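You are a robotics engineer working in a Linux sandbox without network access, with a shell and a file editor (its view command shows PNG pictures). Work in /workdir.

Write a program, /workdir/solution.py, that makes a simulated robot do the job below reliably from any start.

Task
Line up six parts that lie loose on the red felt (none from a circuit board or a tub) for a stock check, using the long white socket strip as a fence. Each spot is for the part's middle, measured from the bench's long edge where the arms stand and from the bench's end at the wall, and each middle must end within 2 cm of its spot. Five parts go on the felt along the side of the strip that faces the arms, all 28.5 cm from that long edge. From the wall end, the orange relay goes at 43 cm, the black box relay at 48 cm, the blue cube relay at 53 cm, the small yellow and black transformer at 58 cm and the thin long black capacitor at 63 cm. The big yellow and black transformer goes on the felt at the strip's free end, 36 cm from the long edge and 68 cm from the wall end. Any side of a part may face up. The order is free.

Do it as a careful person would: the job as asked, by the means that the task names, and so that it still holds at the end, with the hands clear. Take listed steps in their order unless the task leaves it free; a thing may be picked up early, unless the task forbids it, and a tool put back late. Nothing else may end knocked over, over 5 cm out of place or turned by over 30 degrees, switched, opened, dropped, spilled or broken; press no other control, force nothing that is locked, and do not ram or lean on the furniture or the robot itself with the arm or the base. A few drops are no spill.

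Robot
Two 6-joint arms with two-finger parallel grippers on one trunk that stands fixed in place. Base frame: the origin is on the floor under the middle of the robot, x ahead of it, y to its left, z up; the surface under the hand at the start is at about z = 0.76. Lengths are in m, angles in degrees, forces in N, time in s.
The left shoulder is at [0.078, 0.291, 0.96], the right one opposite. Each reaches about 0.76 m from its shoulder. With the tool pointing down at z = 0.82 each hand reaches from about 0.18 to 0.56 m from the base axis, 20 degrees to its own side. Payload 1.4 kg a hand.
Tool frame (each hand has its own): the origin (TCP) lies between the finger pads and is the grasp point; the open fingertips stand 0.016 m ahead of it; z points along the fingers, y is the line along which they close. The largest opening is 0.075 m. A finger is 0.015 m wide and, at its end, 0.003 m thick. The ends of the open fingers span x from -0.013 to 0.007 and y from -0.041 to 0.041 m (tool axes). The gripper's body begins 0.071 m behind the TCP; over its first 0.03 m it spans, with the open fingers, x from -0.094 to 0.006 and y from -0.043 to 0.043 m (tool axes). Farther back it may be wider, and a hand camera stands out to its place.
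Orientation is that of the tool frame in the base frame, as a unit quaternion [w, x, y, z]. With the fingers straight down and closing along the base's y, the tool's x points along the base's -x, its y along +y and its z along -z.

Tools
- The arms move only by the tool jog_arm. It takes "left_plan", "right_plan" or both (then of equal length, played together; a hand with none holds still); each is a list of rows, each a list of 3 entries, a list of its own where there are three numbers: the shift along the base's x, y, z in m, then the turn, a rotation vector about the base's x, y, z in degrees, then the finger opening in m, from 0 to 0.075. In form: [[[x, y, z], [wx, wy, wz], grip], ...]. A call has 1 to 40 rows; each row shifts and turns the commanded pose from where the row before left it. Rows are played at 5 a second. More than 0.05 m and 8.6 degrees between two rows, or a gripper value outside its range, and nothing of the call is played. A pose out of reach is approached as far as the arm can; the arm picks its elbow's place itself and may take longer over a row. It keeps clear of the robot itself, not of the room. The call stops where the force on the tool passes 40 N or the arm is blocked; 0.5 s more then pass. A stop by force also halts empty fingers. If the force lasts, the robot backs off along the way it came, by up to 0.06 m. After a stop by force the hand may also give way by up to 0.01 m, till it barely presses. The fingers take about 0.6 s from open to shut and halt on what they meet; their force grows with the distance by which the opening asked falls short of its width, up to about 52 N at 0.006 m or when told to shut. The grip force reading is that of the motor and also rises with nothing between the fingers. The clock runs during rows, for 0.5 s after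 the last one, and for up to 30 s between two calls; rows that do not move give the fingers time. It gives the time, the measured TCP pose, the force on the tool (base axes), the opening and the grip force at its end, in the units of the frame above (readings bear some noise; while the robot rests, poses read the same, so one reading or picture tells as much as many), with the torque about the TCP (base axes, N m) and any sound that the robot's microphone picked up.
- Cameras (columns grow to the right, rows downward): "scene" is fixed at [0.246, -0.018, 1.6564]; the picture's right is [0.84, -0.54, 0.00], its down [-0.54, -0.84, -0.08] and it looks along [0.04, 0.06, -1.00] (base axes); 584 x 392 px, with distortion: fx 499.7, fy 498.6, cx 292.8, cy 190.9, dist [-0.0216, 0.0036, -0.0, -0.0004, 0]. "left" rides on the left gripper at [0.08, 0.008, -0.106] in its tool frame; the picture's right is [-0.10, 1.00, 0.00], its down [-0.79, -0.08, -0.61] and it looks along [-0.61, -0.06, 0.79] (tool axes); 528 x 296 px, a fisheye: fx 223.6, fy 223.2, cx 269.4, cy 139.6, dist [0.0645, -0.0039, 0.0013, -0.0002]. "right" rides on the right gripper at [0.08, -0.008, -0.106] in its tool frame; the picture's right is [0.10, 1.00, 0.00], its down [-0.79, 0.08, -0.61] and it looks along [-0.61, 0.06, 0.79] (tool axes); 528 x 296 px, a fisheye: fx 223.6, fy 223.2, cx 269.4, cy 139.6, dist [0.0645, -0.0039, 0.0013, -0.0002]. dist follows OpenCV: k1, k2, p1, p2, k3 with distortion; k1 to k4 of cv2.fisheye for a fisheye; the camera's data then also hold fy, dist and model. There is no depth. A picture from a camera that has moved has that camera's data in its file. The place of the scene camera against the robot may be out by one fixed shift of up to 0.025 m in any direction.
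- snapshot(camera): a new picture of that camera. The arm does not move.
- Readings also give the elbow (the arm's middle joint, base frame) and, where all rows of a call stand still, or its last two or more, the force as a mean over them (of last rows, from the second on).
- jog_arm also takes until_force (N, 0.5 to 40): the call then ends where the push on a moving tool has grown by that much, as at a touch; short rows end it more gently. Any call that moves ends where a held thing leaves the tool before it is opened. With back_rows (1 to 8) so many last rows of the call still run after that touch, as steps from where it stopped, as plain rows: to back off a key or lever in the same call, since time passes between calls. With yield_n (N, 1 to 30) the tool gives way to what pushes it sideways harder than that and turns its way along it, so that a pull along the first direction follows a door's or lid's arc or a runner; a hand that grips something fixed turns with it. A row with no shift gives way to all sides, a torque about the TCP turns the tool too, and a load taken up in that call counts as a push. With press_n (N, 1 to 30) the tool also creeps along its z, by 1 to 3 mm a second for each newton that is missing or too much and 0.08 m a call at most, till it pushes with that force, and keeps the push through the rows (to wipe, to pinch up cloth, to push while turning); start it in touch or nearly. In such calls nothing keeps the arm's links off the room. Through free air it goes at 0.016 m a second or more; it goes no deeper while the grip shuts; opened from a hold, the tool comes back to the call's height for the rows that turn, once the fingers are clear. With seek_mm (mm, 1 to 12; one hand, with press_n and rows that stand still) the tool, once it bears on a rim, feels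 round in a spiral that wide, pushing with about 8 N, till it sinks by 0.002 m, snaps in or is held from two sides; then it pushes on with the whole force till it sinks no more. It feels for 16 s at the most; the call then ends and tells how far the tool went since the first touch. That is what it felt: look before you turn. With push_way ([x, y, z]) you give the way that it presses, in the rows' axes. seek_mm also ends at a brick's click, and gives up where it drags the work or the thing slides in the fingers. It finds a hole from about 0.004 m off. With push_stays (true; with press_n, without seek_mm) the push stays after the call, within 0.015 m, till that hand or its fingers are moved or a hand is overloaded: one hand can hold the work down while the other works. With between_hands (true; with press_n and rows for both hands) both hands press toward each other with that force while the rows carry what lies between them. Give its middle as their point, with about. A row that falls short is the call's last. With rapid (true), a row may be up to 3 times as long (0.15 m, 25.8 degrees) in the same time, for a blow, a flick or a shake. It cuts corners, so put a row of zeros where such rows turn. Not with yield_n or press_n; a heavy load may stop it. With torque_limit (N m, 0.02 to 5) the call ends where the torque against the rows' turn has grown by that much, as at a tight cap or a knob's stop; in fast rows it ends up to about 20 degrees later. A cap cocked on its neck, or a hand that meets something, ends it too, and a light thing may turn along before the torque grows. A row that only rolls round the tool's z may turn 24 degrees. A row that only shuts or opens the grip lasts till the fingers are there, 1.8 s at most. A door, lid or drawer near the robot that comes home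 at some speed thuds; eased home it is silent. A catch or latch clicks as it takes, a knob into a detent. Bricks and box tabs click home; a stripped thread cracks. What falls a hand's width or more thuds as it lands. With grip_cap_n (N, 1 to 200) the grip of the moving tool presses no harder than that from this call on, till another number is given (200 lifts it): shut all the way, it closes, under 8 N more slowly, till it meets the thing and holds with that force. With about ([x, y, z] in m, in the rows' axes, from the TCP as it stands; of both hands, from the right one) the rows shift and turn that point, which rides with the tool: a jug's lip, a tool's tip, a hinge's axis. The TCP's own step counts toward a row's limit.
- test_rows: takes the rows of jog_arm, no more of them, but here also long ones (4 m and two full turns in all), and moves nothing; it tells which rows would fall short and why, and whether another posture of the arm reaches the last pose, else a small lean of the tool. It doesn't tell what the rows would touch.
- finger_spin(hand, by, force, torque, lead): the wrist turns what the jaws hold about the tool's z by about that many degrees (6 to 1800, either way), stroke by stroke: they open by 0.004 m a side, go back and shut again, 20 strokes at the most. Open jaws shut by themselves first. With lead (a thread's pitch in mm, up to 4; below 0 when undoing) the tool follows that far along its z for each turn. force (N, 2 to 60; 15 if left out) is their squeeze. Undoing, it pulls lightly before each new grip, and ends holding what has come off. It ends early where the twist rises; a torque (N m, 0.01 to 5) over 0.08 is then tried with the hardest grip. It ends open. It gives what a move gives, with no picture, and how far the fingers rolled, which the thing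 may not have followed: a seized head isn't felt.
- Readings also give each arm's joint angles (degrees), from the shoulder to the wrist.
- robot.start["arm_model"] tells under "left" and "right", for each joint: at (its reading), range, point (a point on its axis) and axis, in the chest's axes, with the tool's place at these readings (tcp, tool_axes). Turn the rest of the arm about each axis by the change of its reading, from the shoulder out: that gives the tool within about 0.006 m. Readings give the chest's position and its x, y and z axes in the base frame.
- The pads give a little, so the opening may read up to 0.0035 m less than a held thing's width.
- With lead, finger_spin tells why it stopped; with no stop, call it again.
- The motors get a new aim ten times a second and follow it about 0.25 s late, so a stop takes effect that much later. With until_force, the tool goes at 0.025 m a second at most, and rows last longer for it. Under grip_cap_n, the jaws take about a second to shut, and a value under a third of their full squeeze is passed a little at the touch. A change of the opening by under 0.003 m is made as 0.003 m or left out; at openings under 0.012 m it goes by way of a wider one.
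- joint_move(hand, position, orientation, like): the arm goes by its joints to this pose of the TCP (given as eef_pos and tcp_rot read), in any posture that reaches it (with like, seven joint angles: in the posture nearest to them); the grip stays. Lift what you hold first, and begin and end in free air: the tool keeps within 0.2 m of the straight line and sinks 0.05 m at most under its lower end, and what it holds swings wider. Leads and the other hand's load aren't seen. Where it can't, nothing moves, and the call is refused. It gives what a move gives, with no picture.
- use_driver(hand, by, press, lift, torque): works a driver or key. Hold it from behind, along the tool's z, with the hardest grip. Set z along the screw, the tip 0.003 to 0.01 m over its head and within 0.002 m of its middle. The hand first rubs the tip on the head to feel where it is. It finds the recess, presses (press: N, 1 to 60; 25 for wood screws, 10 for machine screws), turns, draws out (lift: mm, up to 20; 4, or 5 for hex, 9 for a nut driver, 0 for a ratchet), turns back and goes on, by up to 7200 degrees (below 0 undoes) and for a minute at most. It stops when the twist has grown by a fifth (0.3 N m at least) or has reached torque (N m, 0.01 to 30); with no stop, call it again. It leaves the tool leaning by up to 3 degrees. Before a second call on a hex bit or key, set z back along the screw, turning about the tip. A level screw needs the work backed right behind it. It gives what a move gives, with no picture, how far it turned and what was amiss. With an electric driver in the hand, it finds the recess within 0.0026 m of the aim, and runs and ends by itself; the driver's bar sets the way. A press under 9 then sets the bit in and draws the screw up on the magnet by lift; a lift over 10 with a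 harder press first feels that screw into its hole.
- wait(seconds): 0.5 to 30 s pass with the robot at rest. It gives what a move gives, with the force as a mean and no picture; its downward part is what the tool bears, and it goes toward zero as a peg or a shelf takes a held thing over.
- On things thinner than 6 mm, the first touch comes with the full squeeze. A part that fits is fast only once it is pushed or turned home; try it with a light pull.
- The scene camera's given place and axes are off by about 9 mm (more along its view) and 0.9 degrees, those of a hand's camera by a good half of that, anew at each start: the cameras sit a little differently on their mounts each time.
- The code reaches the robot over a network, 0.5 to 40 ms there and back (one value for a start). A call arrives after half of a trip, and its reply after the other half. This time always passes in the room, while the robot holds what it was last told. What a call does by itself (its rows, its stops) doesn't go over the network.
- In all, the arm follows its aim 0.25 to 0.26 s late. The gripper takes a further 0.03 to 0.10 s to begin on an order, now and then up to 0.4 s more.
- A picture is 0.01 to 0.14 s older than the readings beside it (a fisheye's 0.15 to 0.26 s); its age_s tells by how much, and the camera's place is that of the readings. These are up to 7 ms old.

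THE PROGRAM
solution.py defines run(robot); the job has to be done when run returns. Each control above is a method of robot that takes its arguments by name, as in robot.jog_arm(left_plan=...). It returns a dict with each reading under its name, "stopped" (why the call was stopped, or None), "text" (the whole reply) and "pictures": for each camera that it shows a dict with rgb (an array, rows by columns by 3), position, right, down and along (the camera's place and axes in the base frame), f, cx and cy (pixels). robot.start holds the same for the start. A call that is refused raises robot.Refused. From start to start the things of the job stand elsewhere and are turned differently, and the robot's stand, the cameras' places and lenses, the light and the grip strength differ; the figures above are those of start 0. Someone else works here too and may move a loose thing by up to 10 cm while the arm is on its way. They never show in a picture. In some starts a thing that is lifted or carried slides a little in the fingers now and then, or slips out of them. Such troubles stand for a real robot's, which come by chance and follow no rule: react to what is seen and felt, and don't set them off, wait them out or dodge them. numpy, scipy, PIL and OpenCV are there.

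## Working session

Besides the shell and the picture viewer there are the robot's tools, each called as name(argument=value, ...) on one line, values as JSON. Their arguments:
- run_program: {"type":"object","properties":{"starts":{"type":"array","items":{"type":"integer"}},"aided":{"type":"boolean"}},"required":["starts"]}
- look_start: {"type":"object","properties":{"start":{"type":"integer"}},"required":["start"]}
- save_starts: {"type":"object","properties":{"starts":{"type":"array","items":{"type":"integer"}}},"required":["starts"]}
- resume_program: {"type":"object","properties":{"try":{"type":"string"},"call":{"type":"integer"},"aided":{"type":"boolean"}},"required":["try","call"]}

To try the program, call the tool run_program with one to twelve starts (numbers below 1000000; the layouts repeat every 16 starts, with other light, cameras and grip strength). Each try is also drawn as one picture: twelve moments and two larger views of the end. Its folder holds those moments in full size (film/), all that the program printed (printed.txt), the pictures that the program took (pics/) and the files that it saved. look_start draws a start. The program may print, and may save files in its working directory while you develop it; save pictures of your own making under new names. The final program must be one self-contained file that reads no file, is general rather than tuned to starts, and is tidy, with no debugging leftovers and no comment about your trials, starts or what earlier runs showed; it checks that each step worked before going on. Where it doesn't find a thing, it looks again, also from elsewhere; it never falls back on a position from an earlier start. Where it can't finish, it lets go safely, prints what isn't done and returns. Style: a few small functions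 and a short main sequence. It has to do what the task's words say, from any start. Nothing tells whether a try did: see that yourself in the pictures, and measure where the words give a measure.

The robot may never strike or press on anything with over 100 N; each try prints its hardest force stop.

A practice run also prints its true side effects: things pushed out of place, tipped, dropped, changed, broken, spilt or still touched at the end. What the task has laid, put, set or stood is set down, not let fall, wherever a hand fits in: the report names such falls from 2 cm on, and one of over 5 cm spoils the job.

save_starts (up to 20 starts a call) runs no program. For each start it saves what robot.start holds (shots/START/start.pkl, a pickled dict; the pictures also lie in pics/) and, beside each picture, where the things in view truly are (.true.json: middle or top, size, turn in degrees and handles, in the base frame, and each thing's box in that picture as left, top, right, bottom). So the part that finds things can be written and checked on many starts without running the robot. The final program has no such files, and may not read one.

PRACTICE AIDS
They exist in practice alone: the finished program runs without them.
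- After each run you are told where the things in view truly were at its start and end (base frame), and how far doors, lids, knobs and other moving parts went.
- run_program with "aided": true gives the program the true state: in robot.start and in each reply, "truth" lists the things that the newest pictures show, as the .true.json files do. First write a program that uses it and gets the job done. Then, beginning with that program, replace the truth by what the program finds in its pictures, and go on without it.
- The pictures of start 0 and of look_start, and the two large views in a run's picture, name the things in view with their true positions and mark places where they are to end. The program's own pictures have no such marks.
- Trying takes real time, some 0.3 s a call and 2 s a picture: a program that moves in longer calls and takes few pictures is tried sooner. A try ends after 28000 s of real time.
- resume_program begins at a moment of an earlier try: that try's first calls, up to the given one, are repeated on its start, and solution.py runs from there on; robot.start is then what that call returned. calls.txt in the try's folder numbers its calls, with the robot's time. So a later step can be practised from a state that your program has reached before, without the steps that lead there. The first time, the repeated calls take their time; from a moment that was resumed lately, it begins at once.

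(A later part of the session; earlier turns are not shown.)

```bash
cd /workdir; wc -l solution.py; md5sum solution.py dev/sol.py; ls; ls -t runs 2>/dev/null | head
```

```text
997 solution.py
a9f5ba5a6a13b65ff73a0be6c0704e38  solution.py
a9f5ba5a6a13b65ff73a0be6c0704e38  dev/sol.py
dev
pics
runs
shots
solution.py
start0
019_start4096
019_start4103
019_start4098
019_start4100
019_start4097
019_start4101
019_start4102
019_start4099
018_start71
018_start49
```

run_program(starts=[4104,4105,4106,4107,4108,4109,4110,4111])

```text
start 4104: the program ran to its end; ended at 512 s after 205 calls; force stops 0; side effects: none; picture: runs/020_start4104/film.png
truly, at the start (base frame, m): orange power relay middle [0.203, 0.203, 0.77], turned 146.0 degrees; repair bench middle [0.785, 0.092, 0.745], turned 135.0 degrees; blue relay middle [0.267, 0.206, 0.767], turned 65.0 degrees; small yellow transformer middle [0.35, 0.269, 0.767], turned 61.0 degrees; black relay middle [0.269, 0.354, 0.767], turned 135.0 degrees; long black capacitor middle [0.339, 0.226, 0.766], turned -135.0 degrees; spare transformer middle [0.491, 0.264, 0.775], turned -87.0 degrees; bench mains switch middle [0.282, 0.566, 0.797], turned to -12.0 degrees (shut -12.0, open 12.0); soldering iron plug middle [0.472, 0.387, 0.804], turned 135.0 degrees; yellow box capacitor middle [0.479, 0.083, 0.77], turned 135.0 degrees; brown can capacitor middle [0.489, 0.048, 0.77], turned 135.0 degrees; yellow taped choke middle [0.505, 0.066, 0.77], turned 135.0 degrees; blue box capacitor middle [0.499, 0.119, 0.77], turned 135.0 degrees; green power supply board middle [0.523, 0.071, 0.769], turned 135.0 degrees; multimeter dial middle [0.467, 0.651, 0.795], turned to 0.0 degrees (shut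 0.0, open 180.0); black test probe middle [0.502, 0.58, 0.765], turned 45.0 degrees
truly, at the end (base frame, m): orange power relay middle [0.279, 0.447, 0.77], turned -105.0 degrees; repair bench middle [0.785, 0.092, 0.745], turned 135.0 degrees; blue relay middle [0.36, 0.38, 0.767], turned 45.0 degrees; small yellow transformer middle [0.401, 0.35, 0.767], turned 46.0 degrees; black relay middle [0.325, 0.417, 0.767], turned -135.0 degrees; long black capacitor middle [0.431, 0.311, 0.766], turned -44.0 degrees; spare transformer middle [0.522, 0.325, 0.775], turned -133.0 degrees; soldering iron plug middle [0.472, 0.387, 0.804], turned 135.0 degrees; bench mains switch middle [0.282, 0.566, 0.797], turned to -12.0 degrees (shut -12.0, open 12.0); blue box capacitor middle [0.499, 0.119, 0.77], turned 135.0 degrees; yellow box capacitor middle [0.479, 0.083, 0.77], turned 135.0 degrees; cross screwdriver middle [0.552, -0.156, 0.775], turned 135.0 degrees; yellow taped choke middle [0.505, 0.066, 0.77], turned 135.0 degrees; brown can capacitor middle [0.489, 0.048, 0.77], turned 135.0 degrees; green power supply board middle [0.523, 0.071, 0.769], turned 135.0 degrees; black test probe middle [0.502, 0.58, 0.765], turned 45.0 degrees
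truly, parts that move: bench mains switch turns from -12 (shut) to 12 (open) degrees: -12 at the start, -12 to -12 on the way, -12 at the end; multimeter dial turns from 0 (shut) to 180 (open) degrees: 0 at the start, 0 to 0 on the way, 0 at the end

start 4105: the program ran to its end; ended at 564 s after 228 calls; force stops 0; side effects: none; picture: runs/020_start4105/film.png
truly, at the start (base frame, m): orange power relay middle [0.256, 0.258, 0.77], turned -151.0 degrees; repair bench middle [0.62, -0.34, 0.745], turned 90.0 degrees; blue relay middle [0.402, 0.183, 0.767], turned -3.0 degrees; small yellow transformer middle [0.45, 0.176, 0.767], turned -142.0 degrees; black relay middle [0.44, 0.21, 0.767], turned 90.0 degrees; long black capacitor middle [0.4, 0.07, 0.766], turned -180.0 degrees; spare transformer middle [0.433, 0.002, 0.775], turned -104.0 degrees; blue disc varistor middle [0.373, -0.134, 0.77], turned 90.0 degrees; yellow box capacitor middle [0.398, -0.13, 0.77], turned 90.0 degrees; brown can capacitor middle [0.38, -0.162, 0.77], turned 90.0 degrees; yellow taped choke middle [0.404, -0.16, 0.77], turned 90.0 degrees; blue box capacitor middle [0.437, -0.118, 0.77], turned 90.0 degrees; green power supply board middle [0.42, -0.17, 0.769], turned 90.0 degrees; bench mains switch middle [0.6, 0.351, 0.797], turned to -12.0 degrees (shut -12.0, open 12.0); cross screwdriver middle [0.28, -0.35, 0.775], turned 90.0 degrees; soldering iron plug middle [0.608, 0.09, 0.804], turned 90.0 degrees
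truly, at the end (base frame, m): orange power relay middle [0.522, 0.261, 0.77], turned -90.0 degrees; repair bench middle [0.62, -0.34, 0.745], turned 90.0 degrees; blue relay middle [0.528, 0.157, 0.767], turned 2.0 degrees; small yellow transformer middle [0.522, 0.111, 0.767], turned -90.0 degrees; black relay middle [0.525, 0.21, 0.767], turned 90.0 degrees; long black capacitor middle [0.525, 0.06, 0.766], turned -91.0 degrees; spare transformer middle [0.599, 0.003, 0.775], turned -28.0 degrees; cross screwdriver middle [0.28, -0.35, 0.775], turned 90.0 degrees; brown can capacitor middle [0.38, -0.162, 0.77], turned 90.0 degrees; yellow taped choke middle [0.404, -0.16, 0.77], turned 90.0 degrees; blue disc varistor middle [0.373, -0.134, 0.77], turned 90.0 degrees; green power supply board middle [0.42, -0.17, 0.769], turned 90.0 degrees; yellow box capacitor middle [0.398, -0.13, 0.77], turned 90.0 degrees; blue box capacitor middle [0.437, -0.118, 0.77], turned 90.0 degrees; black flux brush middle [0.519, -0.328, 0.764], turned 93.0 degrees; bench mains switch middle [0.6, 0.351, 0.797], turned to -12.0 degrees (shut -12.0, open 12.0)
truly, parts that move: bench mains switch turns from -12 (shut) to 12 (open) degrees: -12 at the start, -12 to -12 on the way, -12 at the end; bottom right parts cabinet drawer slides from 0 (shut) to 125 (open) mm: 0 at the start, 0 to 0 on the way, 0 at the end; third right parts cabinet drawer slides from 0 (shut) to 125 (open) mm: 0 at the start, 0 to 0 on the way, 0 at the end; third third parts cabinet drawer slides from 0 (shut) to 125 (open) mm: 0 at the start, 0 to 0 on the way, 0 at the end; second third parts cabinet drawer slides from 0 (shut) to 125 (open) mm: 0 at the start, 0 to 0 on the way, 0 at the end; multimeter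 dial turns from 0 (shut) to 180 (open) degrees: 0 at the start, 0 to 0 on the way, 0 at the end; tweezers leg turns from 0 (shut) to 5 (open) degrees: -0 at the start, -0 to -0 on the way, -0 at the end; brass wool slides from 0 (shut) to 14 (open) mm: -0 at the start, -0 to -0 on the way, -0 at the end

start 4106: the program ran to its end; ended at 493 s after 189 calls; force stops 0; side effects: none; picture: runs/020_start4106/film.png
truly, at the start (base frame, m): orange power relay middle [0.269, 0.2, 0.77], turned 144.0 degrees; repair bench middle [0.57, -0.39, 0.745], turned 90.0 degrees; blue relay middle [0.249, 0.05, 0.767], turned 8.0 degrees; small yellow transformer middle [0.374, 0.127, 0.767], turned 88.0 degrees; black relay middle [0.39, 0.16, 0.767], turned 90.0 degrees; long black capacitor middle [0.35, 0.02, 0.766], turned -180.0 degrees; spare transformer middle [0.454, -0.037, 0.775], turned -5.0 degrees; blue disc varistor middle [0.323, -0.184, 0.77], turned 90.0 degrees; yellow box capacitor middle [0.348, -0.18, 0.77], turned 90.0 degrees; blue box capacitor middle [0.387, -0.168, 0.77], turned 90.0 degrees; brown can capacitor middle [0.33, -0.212, 0.77], turned 90.0 degrees; yellow taped choke middle [0.354, -0.21, 0.77], turned 90.0 degrees; green power supply board middle [0.37, -0.22, 0.769], turned 90.0 degrees; bench mains switch middle [0.55, 0.301, 0.797], turned to -12.0 degrees (shut -12.0, open 12.0); soldering iron plug middle [0.558, 0.04, 0.804], turned 90.0 degrees; solder wire reel middle [0.548, -0.237, 0.774], turned 70.0 degrees
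truly, at the end (base frame, m): orange power relay middle [0.48, 0.206, 0.77], turned 89.0 degrees; repair bench middle [0.57, -0.39, 0.745], turned 90.0 degrees; blue relay middle [0.473, 0.108, 0.767], turned 90.0 degrees; small yellow transformer middle [0.476, 0.057, 0.767], turned 180.0 degrees; black relay middle [0.475, 0.158, 0.767], turned -180.0 degrees; long black capacitor middle [0.472, 0.013, 0.766], turned 90.0 degrees; spare transformer middle [0.551, -0.039, 0.775], turned -15.0 degrees; brown can capacitor middle [0.33, -0.212, 0.77], turned 90.0 degrees; yellow taped choke middle [0.354, -0.21, 0.77], turned 90.0 degrees; cross screwdriver middle [0.23, -0.4, 0.775], turned 90.0 degrees; blue disc varistor middle [0.323, -0.184, 0.77], turned 90.0 degrees; green power supply board middle [0.37, -0.22, 0.769], turned 90.0 degrees; yellow box capacitor middle [0.348, -0.18, 0.77], turned 90.0 degrees; blue box capacitor middle [0.387, -0.168, 0.77], turned 90.0 degrees; black flux brush middle [0.47, -0.378, 0.764], turned 93.0 degrees; bench mains switch middle [0.55, 0.301, 0.797], turned to -12.0 degrees (shut -12.0, open 12.0)
truly, parts that move: bench mains switch turns from -12 (shut) to 12 (open) degrees: -12 at the start, -12 to -12 on the way, -12 at the end; bottom right parts cabinet drawer slides from 0 (shut) to 125 (open) mm: 0 at the start, 0 to 0 on the way, 0 at the end; brass wool slides from 0 (shut) to 14 (open) mm: -0 at the start, -0 to -0 on the way, -0 at the end

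start 4107: the program ran to its end; ended at 472 s after 191 calls; force stops 0; side effects: none; picture: runs/020_start4107/film.png
truly, at the start (base frame, m): orange power relay middle [0.263, 0.242, 0.77], turned -62.0 degrees; repair bench middle [0.57, -0.44, 0.745], turned 90.0 degrees; blue relay middle [0.286, 0.08, 0.767], turned 38.0 degrees; small yellow transformer middle [0.426, 0.081, 0.767], turned 98.0 degrees; black relay middle [0.39, 0.11, 0.767], turned 90.0 degrees; long black capacitor middle [0.35, -0.03, 0.766], turned -180.0 degrees; spare transformer middle [0.399, -0.079, 0.775], turned 124.0 degrees; blue disc varistor middle [0.323, -0.234, 0.77], turned 90.0 degrees; yellow box capacitor middle [0.348, -0.23, 0.77], turned 90.0 degrees; blue box capacitor middle [0.387, -0.218, 0.77], turned 90.0 degrees; brown can capacitor middle [0.33, -0.262, 0.77], turned 90.0 degrees; yellow taped choke middle [0.354, -0.26, 0.77], turned 90.0 degrees; green power supply board middle [0.37, -0.27, 0.769], turned 90.0 degrees; soldering iron plug middle [0.558, -0.01, 0.804], turned 90.0 degrees; bench mains switch middle [0.55, 0.251, 0.797], turned to -12.0 degrees (shut -12.0, open 12.0); solder wire reel middle [0.548, -0.287, 0.774], turned 70.0 degrees
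truly, at the end (base frame, m): orange power relay middle [0.472, 0.159, 0.77], turned 2.0 degrees; repair bench middle [0.57, -0.44, 0.745], turned 90.0 degrees; blue relay middle [0.473, 0.062, 0.767], turned 90.0 degrees; small yellow transformer middle [0.473, 0.01, 0.767], turned 90.0 degrees; black relay middle [0.476, 0.109, 0.767], turned 90.0 degrees; long black capacitor middle [0.475, -0.037, 0.766], turned 89.0 degrees; spare transformer middle [0.551, -0.098, 0.775], turned 165.0 degrees; brown can capacitor middle [0.33, -0.262, 0.77], turned 90.0 degrees; blue disc varistor middle [0.323, -0.234, 0.77], turned 90.0 degrees; yellow taped choke middle [0.354, -0.26, 0.77], turned 90.0 degrees; yellow box capacitor middle [0.348, -0.23, 0.77], turned 90.0 degrees; green power supply board middle [0.37, -0.27, 0.769], turned 90.0 degrees; blue box capacitor middle [0.387, -0.218, 0.77], turned 90.0 degrees; cross screwdriver middle [0.23, -0.45, 0.775], turned 90.0 degrees; black flux brush middle [0.469, -0.428, 0.764], turned 93.0 degrees; bench mains switch middle [0.55, 0.251, 0.797], turned to -12.0 degrees (shut -12.0, open 12.0)
truly, parts that move: bench mains switch turns from -12 (shut) to 12 (open) degrees: -12 at the start, -12 to -12 on the way, -12 at the end; second right parts cabinet drawer slides from 0 (shut) to 125 (open) mm: 0 at the start, 0 to 0 on the way, 0 at the end; multimeter dial turns from 0 (shut) to 180 (open) degrees: 0 at the start, 0 to 0 on the way, 0 at the end; brass wool slides from 0 (shut) to 14 (open) mm: -0 at the start, -0 to -0 on the way, -0 at the end; third right parts cabinet drawer slides from 0 (shut) to 125 (open) mm: 0 at the start, 0 to 0 on the way, 0 at the end; top right parts cabinet drawer slides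 from 0 (shut) to 125 (open) mm: 0 at the start, 0 to 0 on the way, 0 at the end; bottom third parts cabinet drawer slides from 0 (shut) to 125 (open) mm: 0 at the start, 0 to 0 on the way, 0 at the end; third third parts cabinet drawer slides from 0 (shut) to 125 (open) mm: 0 at the start, 0 to 0 on the way, 0 at the end

start 4108: the program ran to its end; ended at 520 s after 207 calls; force stops 0; side effects: none; picture: runs/020_start4108/film.png
truly, at the start (base frame, m): orange power relay middle [0.321, 0.098, 0.77], turned 2.0 degrees; repair bench middle [0.57, -0.44, 0.745], turned 90.0 degrees; blue relay middle [0.247, 0.028, 0.767], turned -25.0 degrees; small yellow transformer middle [0.401, 0.02, 0.767], turned 140.0 degrees; black relay middle [0.39, 0.11, 0.767], turned 90.0 degrees; long black capacitor middle [0.35, -0.03, 0.766], turned -180.0 degrees; spare transformer middle [0.49, -0.106, 0.775], turned -51.0 degrees; blue disc varistor middle [0.323, -0.234, 0.77], turned 90.0 degrees; yellow box capacitor middle [0.348, -0.23, 0.77], turned 90.0 degrees; blue box capacitor middle [0.387, -0.218, 0.77], turned 90.0 degrees; brown can capacitor middle [0.33, -0.262, 0.77], turned 90.0 degrees; yellow taped choke middle [0.354, -0.26, 0.77], turned 90.0 degrees; green power supply board middle [0.37, -0.27, 0.769], turned 90.0 degrees; soldering iron plug middle [0.558, -0.01, 0.804], turned 90.0 degrees; bench mains switch middle [0.55, 0.251, 0.797], turned to -12.0 degrees (shut -12.0, open 12.0); solder wire reel middle [0.548, -0.287, 0.774], turned 70.0 degrees
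truly, at the end (base frame, m): orange power relay middle [0.476, 0.155, 0.77], turned 90.0 degrees; repair bench middle [0.57, -0.44, 0.745], turned 90.0 degrees; blue relay middle [0.474, 0.057, 0.767], turned 91.0 degrees; small yellow transformer middle [0.474, 0.013, 0.767], turned 91.0 degrees; black relay middle [0.475, 0.112, 0.767], turned 105.0 degrees; long black capacitor middle [0.474, -0.036, 0.766], turned 91.0 degrees; spare transformer middle [0.548, -0.093, 0.775], turned -15.0 degrees; brown can capacitor middle [0.33, -0.262, 0.77], turned 90.0 degrees; yellow taped choke middle [0.354, -0.26, 0.77], turned 90.0 degrees; yellow box capacitor middle [0.348, -0.23, 0.77], turned 90.0 degrees; green power supply board middle [0.37, -0.27, 0.769], turned 90.0 degrees; blue box capacitor middle [0.387, -0.218, 0.77], turned 90.0 degrees; cross screwdriver middle [0.23, -0.45, 0.775], turned 90.0 degrees; black flux brush middle [0.469, -0.428, 0.764], turned 93.0 degrees; bench mains switch middle [0.55, 0.251, 0.797], turned to -12.0 degrees (shut -12.0, open 12.0); solder wire reel middle [0.548, -0.287, 0.774], turned 70.0 degrees
truly, parts that move: bench mains switch turns from -12 (shut) to 12 (open) degrees: -12 at the start, -12 to -12 on the way, -12 at the end; third right parts cabinet drawer slides from 0 (shut) to 125 (open) mm: 0 at the start, 0 to 0 on the way, 0 at the end; multimeter dial turns from 0 (shut) to 180 (open) degrees: 0 at the start, 0 to 0 on the way, 0 at the end; second right parts cabinet drawer slides from 0 (shut) to 125 (open) mm: 0 at the start, 0 to 0 on the way, 0 at the end; top right parts cabinet drawer slides from 0 (shut) to 125 (open) mm: 0 at the start, 0 to 0 on the way, 0 at the end; brass wool slides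 from 0 (shut) to 14 (open) mm: -0 at the start, -0 to -0 on the way, -0 at the end; bottom right parts cabinet drawer slides from 0 (shut) to 125 (open) mm: 0 at the start, 0 to 0 on the way, 0 at the end

start 4109: the program ran to its end; ended at 490 s after 198 calls; force stops 0; side effects: none; picture: runs/020_start4109/film.png
truly, at the start (base frame, m): orange power relay middle [0.374, 0.06, 0.77], turned 32.0 degrees; repair bench middle [0.127, -0.608, 0.745], turned 45.0 degrees; blue relay middle [0.318, -0.095, 0.767], turned -111.0 degrees; small yellow transformer middle [0.339, -0.184, 0.767], turned -86.0 degrees; black relay middle [0.389, -0.092, 0.767], turned 45.0 degrees; long black capacitor middle [0.262, -0.163, 0.766], turned 135.0 degrees; spare transformer middle [0.269, -0.231, 0.775], turned -167.0 degrees; soldering iron plug middle [0.423, -0.296, 0.804], turned 45.0 degrees; solder wire reel middle [0.22, -0.485, 0.774], turned 25.0 degrees; blue box capacitor middle [0.155, -0.322, 0.77], turned 45.0 degrees; insulating tape middle [0.318, -0.601, 0.769], turned 45.0 degrees; green power supply board middle [0.106, -0.347, 0.769], turned 45.0 degrees; brass wool middle [0.201, -0.626, 0.781], slid to -0.0 (shut 0.0, open 0.014); soldering iron cord middle [0.392, -0.654, 0.767]; brass wool tip cleaner middle [0.201, -0.626, 0.775], turned 45.0 degrees; black test probe middle [0.615, -0.325, 0.765], turned -45.0 degrees
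truly, at the end (base frame, m): orange power relay middle [0.483, -0.124, 0.77], turned 45.0 degrees; repair bench middle [0.127, -0.608, 0.745], turned 45.0 degrees; blue relay middle [0.412, -0.19, 0.767], turned -134.0 degrees; small yellow transformer middle [0.376, -0.225, 0.767], turned -135.0 degrees; black relay middle [0.448, -0.156, 0.767], turned 46.0 degrees; long black capacitor middle [0.34, -0.258, 0.766], turned -165.0 degrees; spare transformer middle [0.357, -0.351, 0.775], turned 135.0 degrees; soldering iron plug middle [0.423, -0.296, 0.804], turned 45.0 degrees; blue box capacitor middle [0.155, -0.322, 0.77], turned 45.0 degrees; green power supply board middle [0.106, -0.347, 0.769], turned 45.0 degrees; solder wire reel middle [0.22, -0.485, 0.774], turned 25.0 degrees; insulating tape middle [0.318, -0.601, 0.769], turned 45.0 degrees; black flux brush middle [0.064, -0.528, 0.764], turned 48.0 degrees; brass wool middle [0.201, -0.626, 0.781], slid to -0.0 (shut 0.0, open 0.014); brass wool tip cleaner middle [0.201, -0.626, 0.775], turned 45.0 degrees; black test probe middle [0.615, -0.325, 0.765], turned -45.0 degrees
truly, parts that move: brass wool slides from 0 (shut) to 14 (open) mm: -0 at the start, -0 to -0 on the way, -0 at the end; bench mains switch turns from -12 (shut) to 12 (open) degrees: -12 at the start, -12 to -12 on the way, -12 at the end; multimeter dial turns from 0 (shut) to 180 (open) degrees: 0 at the start, 0 to 0 on the way, 0 at the end; second right parts cabinet drawer slides from 0 (shut) to 125 (open) mm: 0 at the start, 0 to 0 on the way, 0 at the end; top right parts cabinet drawer slides from 0 (shut) to 125 (open) mm: 0 at the start, 0 to 0 on the way, 0 at the end; second third parts cabinet drawer slides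 from 0 (shut) to 125 (open) mm: 0 at the start, 0 to 0 on the way, 0 at the end; bottom second parts cabinet drawer slides from 0 (shut) to 125 (open) mm: 0 at the start, 0 to 0 on the way, 0 at the end; third second parts cabinet drawer slides from 0 (shut) to 125 (open) mm: 0 at the start, 0 to 0 on the way, 0 at the end

start 4110: the program ran to its end; ended at 481 s after 189 calls; force stops 0; side effects: none; picture: runs/020_start4110/film.png
truly, at the start (base frame, m): orange power relay middle [0.263, 0.159, 0.77], turned -39.0 degrees; repair bench middle [0.52, -0.39, 0.745], turned 90.0 degrees; blue relay middle [0.219, 0.079, 0.767], turned -64.0 degrees; small yellow transformer middle [0.35, 0.091, 0.767], turned -37.0 degrees; black relay middle [0.34, 0.16, 0.767], turned 90.0 degrees; long black capacitor middle [0.3, 0.02, 0.766], turned -180.0 degrees; spare transformer middle [0.321, -0.068, 0.775], turned 162.0 degrees; blue box capacitor middle [0.337, -0.168, 0.77], turned 90.0 degrees; yellow box capacitor middle [0.298, -0.18, 0.77], turned 90.0 degrees; blue disc varistor middle [0.273, -0.184, 0.77], turned 90.0 degrees; brown can capacitor middle [0.28, -0.212, 0.77], turned 90.0 degrees; yellow taped choke middle [0.304, -0.21, 0.77], turned 90.0 degrees; green power supply board middle [0.32, -0.22, 0.769], turned 90.0 degrees; bench mains switch middle [0.5, 0.301, 0.797], turned to -12.0 degrees (shut -12.0, open 12.0); soldering iron plug middle [0.508, 0.04, 0.804], turned 90.0 degrees; solder wire reel middle [0.498, -0.237, 0.774], turned 70.0 degrees
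truly, at the end (base frame, m): orange power relay middle [0.423, 0.209, 0.77], turned -97.0 degrees; repair bench middle [0.52, -0.39, 0.745], turned 90.0 degrees; blue relay middle [0.422, 0.108, 0.767], turned 135.0 degrees; small yellow transformer middle [0.425, 0.06, 0.767], turned -90.0 degrees; black relay middle [0.423, 0.154, 0.767], turned 91.0 degrees; long black capacitor middle [0.425, 0.016, 0.766], turned 91.0 degrees; spare transformer middle [0.498, -0.043, 0.775], turned -179.0 degrees; brown can capacitor middle [0.28, -0.212, 0.77], turned 90.0 degrees; yellow taped choke middle [0.304, -0.21, 0.77], turned 90.0 degrees; green power supply board middle [0.32, -0.22, 0.769], turned 90.0 degrees; blue disc varistor middle [0.273, -0.184, 0.77], turned 90.0 degrees; yellow box capacitor middle [0.298, -0.18, 0.77], turned 90.0 degrees; blue box capacitor middle [0.337, -0.168, 0.77], turned 90.0 degrees; cross screwdriver middle [0.18, -0.4, 0.775], turned 90.0 degrees; black flux brush middle [0.42, -0.378, 0.764], turned 93.0 degrees; bench mains switch middle [0.5, 0.301, 0.797], turned to -12.0 degrees (shut -12.0, open 12.0)
truly, parts that move: bench mains switch turns from -12 (shut) to 12 (open) degrees: -12 at the start, -12 to -12 on the way, -12 at the end; multimeter dial turns from 0 (shut) to 180 (open) degrees: 0 at the start, 0 to 0 on the way, 0 at the end; brass wool slides from 0 (shut) to 14 (open) mm: -0 at the start, -0 to -0 on the way, -0 at the end

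start 4111: the program ran to its end; ended at 461 s after 187 calls; force stops 0; side effects: none; picture: runs/020_start4111/film.png
truly, at the start (base frame, m): orange power relay middle [0.234, 0.236, 0.77], turned 53.0 degrees; repair bench middle [0.52, -0.39, 0.745], turned 90.0 degrees; blue relay middle [0.185, 0.131, 0.767], turned -117.0 degrees; small yellow transformer middle [0.32, 0.096, 0.767], turned 14.0 degrees; black relay middle [0.34, 0.16, 0.767], turned 90.0 degrees; long black capacitor middle [0.3, 0.02, 0.766], turned -180.0 degrees; spare transformer middle [0.356, -0.11, 0.775], turned 166.0 degrees; blue box capacitor middle [0.337, -0.168, 0.77], turned 90.0 degrees; yellow box capacitor middle [0.298, -0.18, 0.77], turned 90.0 degrees; blue disc varistor middle [0.273, -0.184, 0.77], turned 90.0 degrees; brown can capacitor middle [0.28, -0.212, 0.77], turned 90.0 degrees; yellow taped choke middle [0.304, -0.21, 0.77], turned 90.0 degrees; bench mains switch middle [0.5, 0.301, 0.797], turned to -12.0 degrees (shut -12.0, open 12.0); green power supply board middle [0.32, -0.22, 0.769], turned 90.0 degrees; soldering iron plug middle [0.508, 0.04, 0.804], turned 90.0 degrees; solder wire reel middle [0.498, -0.237, 0.774], turned 70.0 degrees
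truly, at the end (base frame, m): orange power relay middle [0.434, 0.21, 0.77], turned 93.0 degrees; repair bench middle [0.52, -0.39, 0.745], turned 90.0 degrees; blue relay middle [0.421, 0.108, 0.767], turned 111.0 degrees; small yellow transformer middle [0.426, 0.056, 0.767], turned 1.0 degrees; black relay middle [0.425, 0.156, 0.767], turned 90.0 degrees; long black capacitor middle [0.424, 0.007, 0.766], turned -90.0 degrees; spare transformer middle [0.498, -0.04, 0.775], turned -179.0 degrees; brown can capacitor middle [0.28, -0.212, 0.77], turned 90.0 degrees; yellow taped choke middle [0.304, -0.21, 0.77], turned 90.0 degrees; green power supply board middle [0.32, -0.22, 0.769], turned 90.0 degrees; blue disc varistor middle [0.273, -0.184, 0.77], turned 90.0 degrees; yellow box capacitor middle [0.298, -0.18, 0.77], turned 90.0 degrees; cross screwdriver middle [0.18, -0.4, 0.775], turned 90.0 degrees; blue box capacitor middle [0.337, -0.168, 0.77], turned 90.0 degrees; black flux brush middle [0.419, -0.378, 0.764], turned 93.0 degrees; bench mains switch middle [0.5, 0.301, 0.797], turned to -12.0 degrees (shut -12.0, open 12.0)
truly, parts that move: bench mains switch turns from -12 (shut) to 12 (open) degrees: -12 at the start, -12 to -12 on the way, -12 at the end; second right parts cabinet drawer slides from 0 (shut) to 125 (open) mm: 0 at the start, 0 to 0 on the way, 0 at the end
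```

```bash
cd /workdir/runs; for d in 019_start* 020_start*; do echo "== $d: $(wc -c < $d/printed.txt) bytes"; cat $d/printed.txt | head -8; done; ls 020_start4104; ls 020_start4104/pics | wc -l
```

```text
== 019_start4096: 0 bytes
== 019_start4097: 0 bytes
== 019_start4098: 0 bytes
== 019_start4099: 0 bytes
== 019_start4100: 0 bytes
== 019_start4101: 0 bytes
== 019_start4102: 0 bytes
== 019_start4103: 0 bytes
== 020_start4104: 0 bytes
== 020_start4105: 0 bytes
== 020_start4106: 0 bytes
== 020_start4107: 0 bytes
== 020_start4108: 0 bytes
== 020_start4109: 0 bytes
== 020_start4110: 0 bytes
== 020_start4111: 0 bytes
calls.txt
film
film.png
pics
printed.txt
solution.py
86
```

View /workdir/runs/020_start4104/film.png

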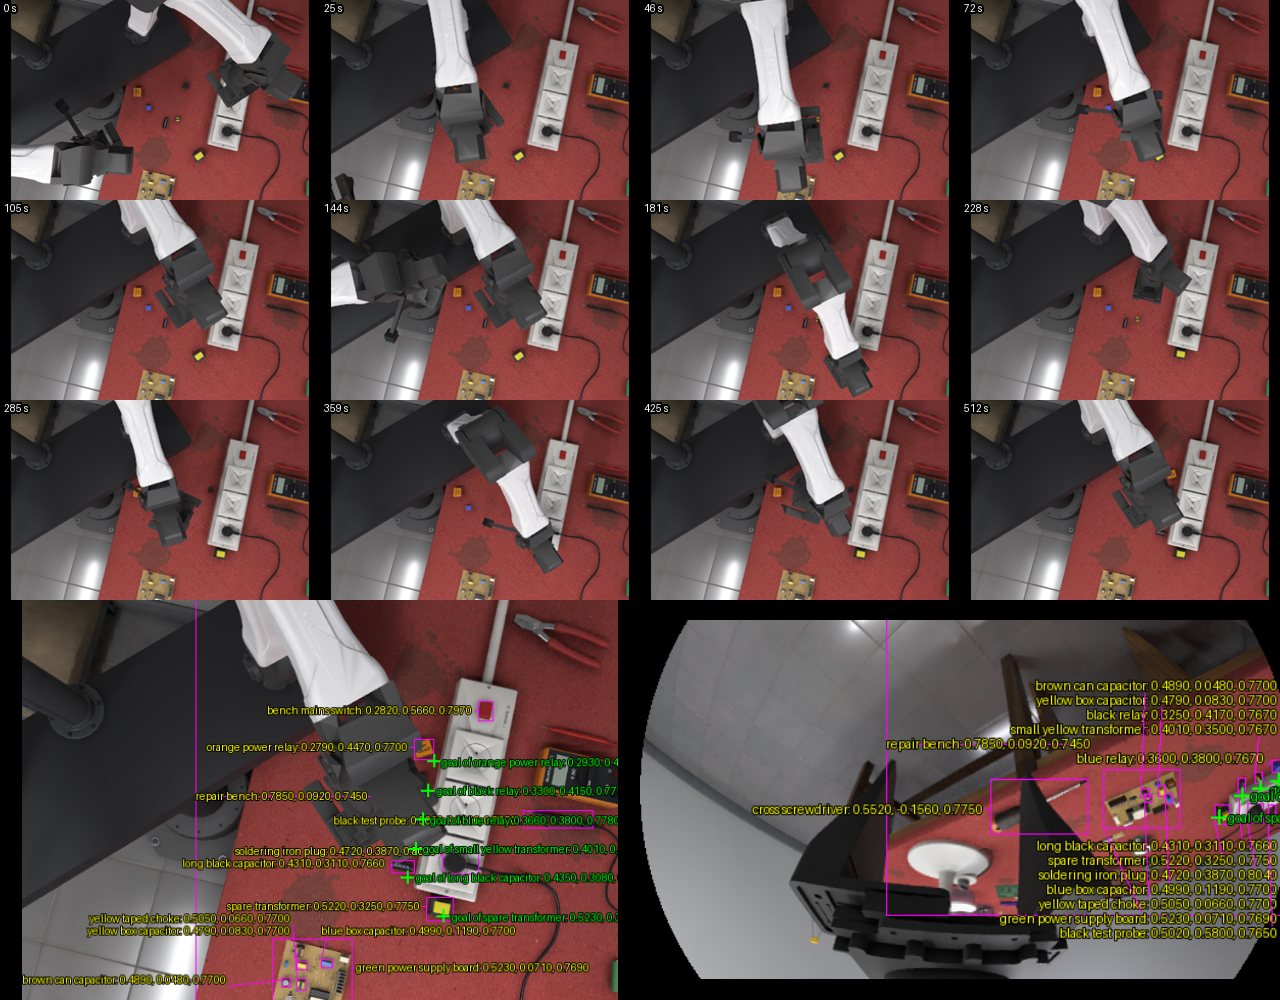

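```bash
cd /workdir; cat runs/020_start4104/calls.txt | cut -c1-200 | sed -n 1,210p
```

```text
1 2.9 s jog_arm
2 7.1 s jog_arm
3 8.1 s wait
4 8.1 s snapshot
5 12.8 s jog_arm
6 13.9 s wait
7 13.9 s snapshot
8 18.9 s jog_arm
9 19.9 s wait
10 19.9 s snapshot
11 25.1 s jog_arm
12 29.0 s jog_arm
13 30.1 s wait
14 30.1 s snapshot
15 34.6 s jog_arm
16 35.6 s wait
17 35.6 s snapshot
18 40.5 s jog_arm
19 41.6 s wait
20 41.6 s snapshot
21 46.3 s jog_arm
22 49.6 s jog_arm
23 50.7 s wait
24 50.7 s snapshot
25 54.6 s jog_arm
26 55.6 s wait
27 55.6 s snapshot
28 61.5 s jog_arm
29 62.5 s wait
30 62.5 s snapshot
31 66.2 s jog_arm
32 67.2 s wait
33 67.2 s snapshot
34 72.5 s jog_arm
35 73.5 s wait
36 73.5 s snapshot
37 80.9 s jog_arm
38 81.9 s wait
39 82.0 s snapshot
40 86.1 s jog_arm
41 87.1 s wait
42 87.2 s snapshot
43 97.0 s jog_arm
44 98.0 s wait
45 98.1 s snapshot
46 105.1 s jog_arm
47 109.8 s jog_arm
48 110.8 s wait
49 110.8 s snapshot
50 114.7 s jog_arm
51 115.8 s wait
52 115.8 s snapshot
53 121.9 s jog_arm
54 123.0 s wait
55 123.0 s snapshot
56 130.3 s jog_arm
57 131.3 s wait
58 131.4 s snapshot
59 135.3 s jog_arm
60 136.3 s wait
61 136.3 s snapshot
62 143.9 s jog_arm
63 144.9 s wait
64 145.0 s snapshot
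65 162.7 s jog_arm
66 165.6 s jog_arm
67 166.7 s wait
68 166.7 s snapshot
69 171.3 s jog_arm
70 173.7 s jog_arm
71 176.4 s jog_arm
72 178.3 s jog_arm
73 180.7 s jog_arm
74 182.8 s jog_arm
75 185.5 s jog_arm
76 188.9 s jog_arm
77 190.8 s jog_arm
78 193.1 s jog_arm
79 194.4 s jog_arm
80 197.0 s jog_arm
81 199.1 s jog_arm
82 200.4 s jog_arm
83 201.4 s wait
84 201.5 s snapshot
85 216.1 s jog_arm
86 217.1 s wait
87 217.1 s snapshot
88 220.9 s jog_arm
89 225.0 s jog_arm
90 227.7 s jog_arm
91 229.6 s jog_arm
92 232.0 s jog_arm
93 234.1 s jog_arm
94 236.8 s jog_arm
95 242.2 s jog_arm
96 244.1 s jog_arm
97 246.4 s jog_arm
98 247.7 s jog_arm
99 250.3 s jog_arm
100 252.4 s jog_arm
101 254.1 s jog_arm
102 255.1 s wait
103 255.2 s snapshot
104 264.1 s jog_arm
105 265.2 s wait
106 265.2 s snapshot
107 270.5 s jog_arm
108 271.5 s wait
109 271.6 s snapshot
110 277.2 s jog_arm
111 278.3 s wait
112 278.3 s snapshot
113 284.4 s jog_arm
114 285.4 s wait
115 285.4 s snapshot
116 289.8 s jog_arm
117 294.2 s jog_arm
118 296.9 s jog_arm
119 298.8 s jog_arm
120 301.1 s jog_arm
121 302.9 s jog_arm
122 305.6 s jog_arm
123 308.3 s jog_arm
124 310.3 s jog_arm
125 312.1 s jog_arm
126 313.7 s jog_arm
127 315.0 s jog_arm
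128 317.5 s jog_arm
129 319.6 s jog_arm
130 321.1 s jog_arm
131 322.2 s wait
132 322.2 s snapshot
133 332.0 s jog_arm
134 333.1 s wait
135 333.1 s snapshot
136 337.7 s jog_arm
137 341.7 s jog_arm
138 344.2 s jog_arm
139 346.1 s jog_arm
140 348.4 s jog_arm
141 350.8 s jog_arm
142 353.5 s jog_arm
143 358.8 s jog_arm
144 360.8 s jog_arm
145 363.1 s jog_arm
146 364.4 s jog_arm
147 367.0 s jog_arm
148 368.9 s jog_arm
149 370.4 s jog_arm
150 371.4 s wait
151 371.5 s snapshot
152 378.2 s jog_arm
153 379.2 s wait
154 379.2 s snapshot
155 383.5 s jog_arm
156 387.2 s jog_arm
157 389.9 s jog_arm
158 391.9 s jog_arm
159 394.2 s jog_arm
160 396.5 s jog_arm
161 399.2 s jog_arm
162 403.8 s jog_arm
163 405.7 s jog_arm
164 408.0 s jog_arm
165 409.4 s jog_arm
166 411.9 s jog_arm
167 414.0 s jog_arm
168 415.8 s jog_arm
169 416.8 s wait
170 416.8 s snapshot
171 425.2 s jog_arm
172 426.3 s wait
173 426.3 s snapshot
174 433.7 s jog_arm
175 436.0 s jog_arm
176 438.8 s jog_arm
177 440.7 s jog_arm
178 443.0 s jog_arm
179 445.4 s jog_arm
180 448.3 s jog_arm
181 454.4 s jog_arm
182 456.4 s jog_arm
183 458.7 s jog_arm
184 460.0 s jog_arm
185 462.6 s jog_arm
186 464.7 s jog_arm
187 466.0 s jog_arm
188 467.1 s wait
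189 467.1 s snapshot
190 476.9 s jog_arm
191 477.9 s wait
192 477.9 s snapshot
193 482.5 s jog_arm
194 483.5 s wait
195 483.5 s snapshot
196 489.9 s jog_arm
197 490.9 s wait
198 491.0 s snapshot
199 499.3 s jog_arm
200 500.4 s wait
201 500.4 s snapshot
202 504.5 s jog_arm
203 505.5 s wait
204 505.6 s snapshot
205 511.7 s jog_arm
```

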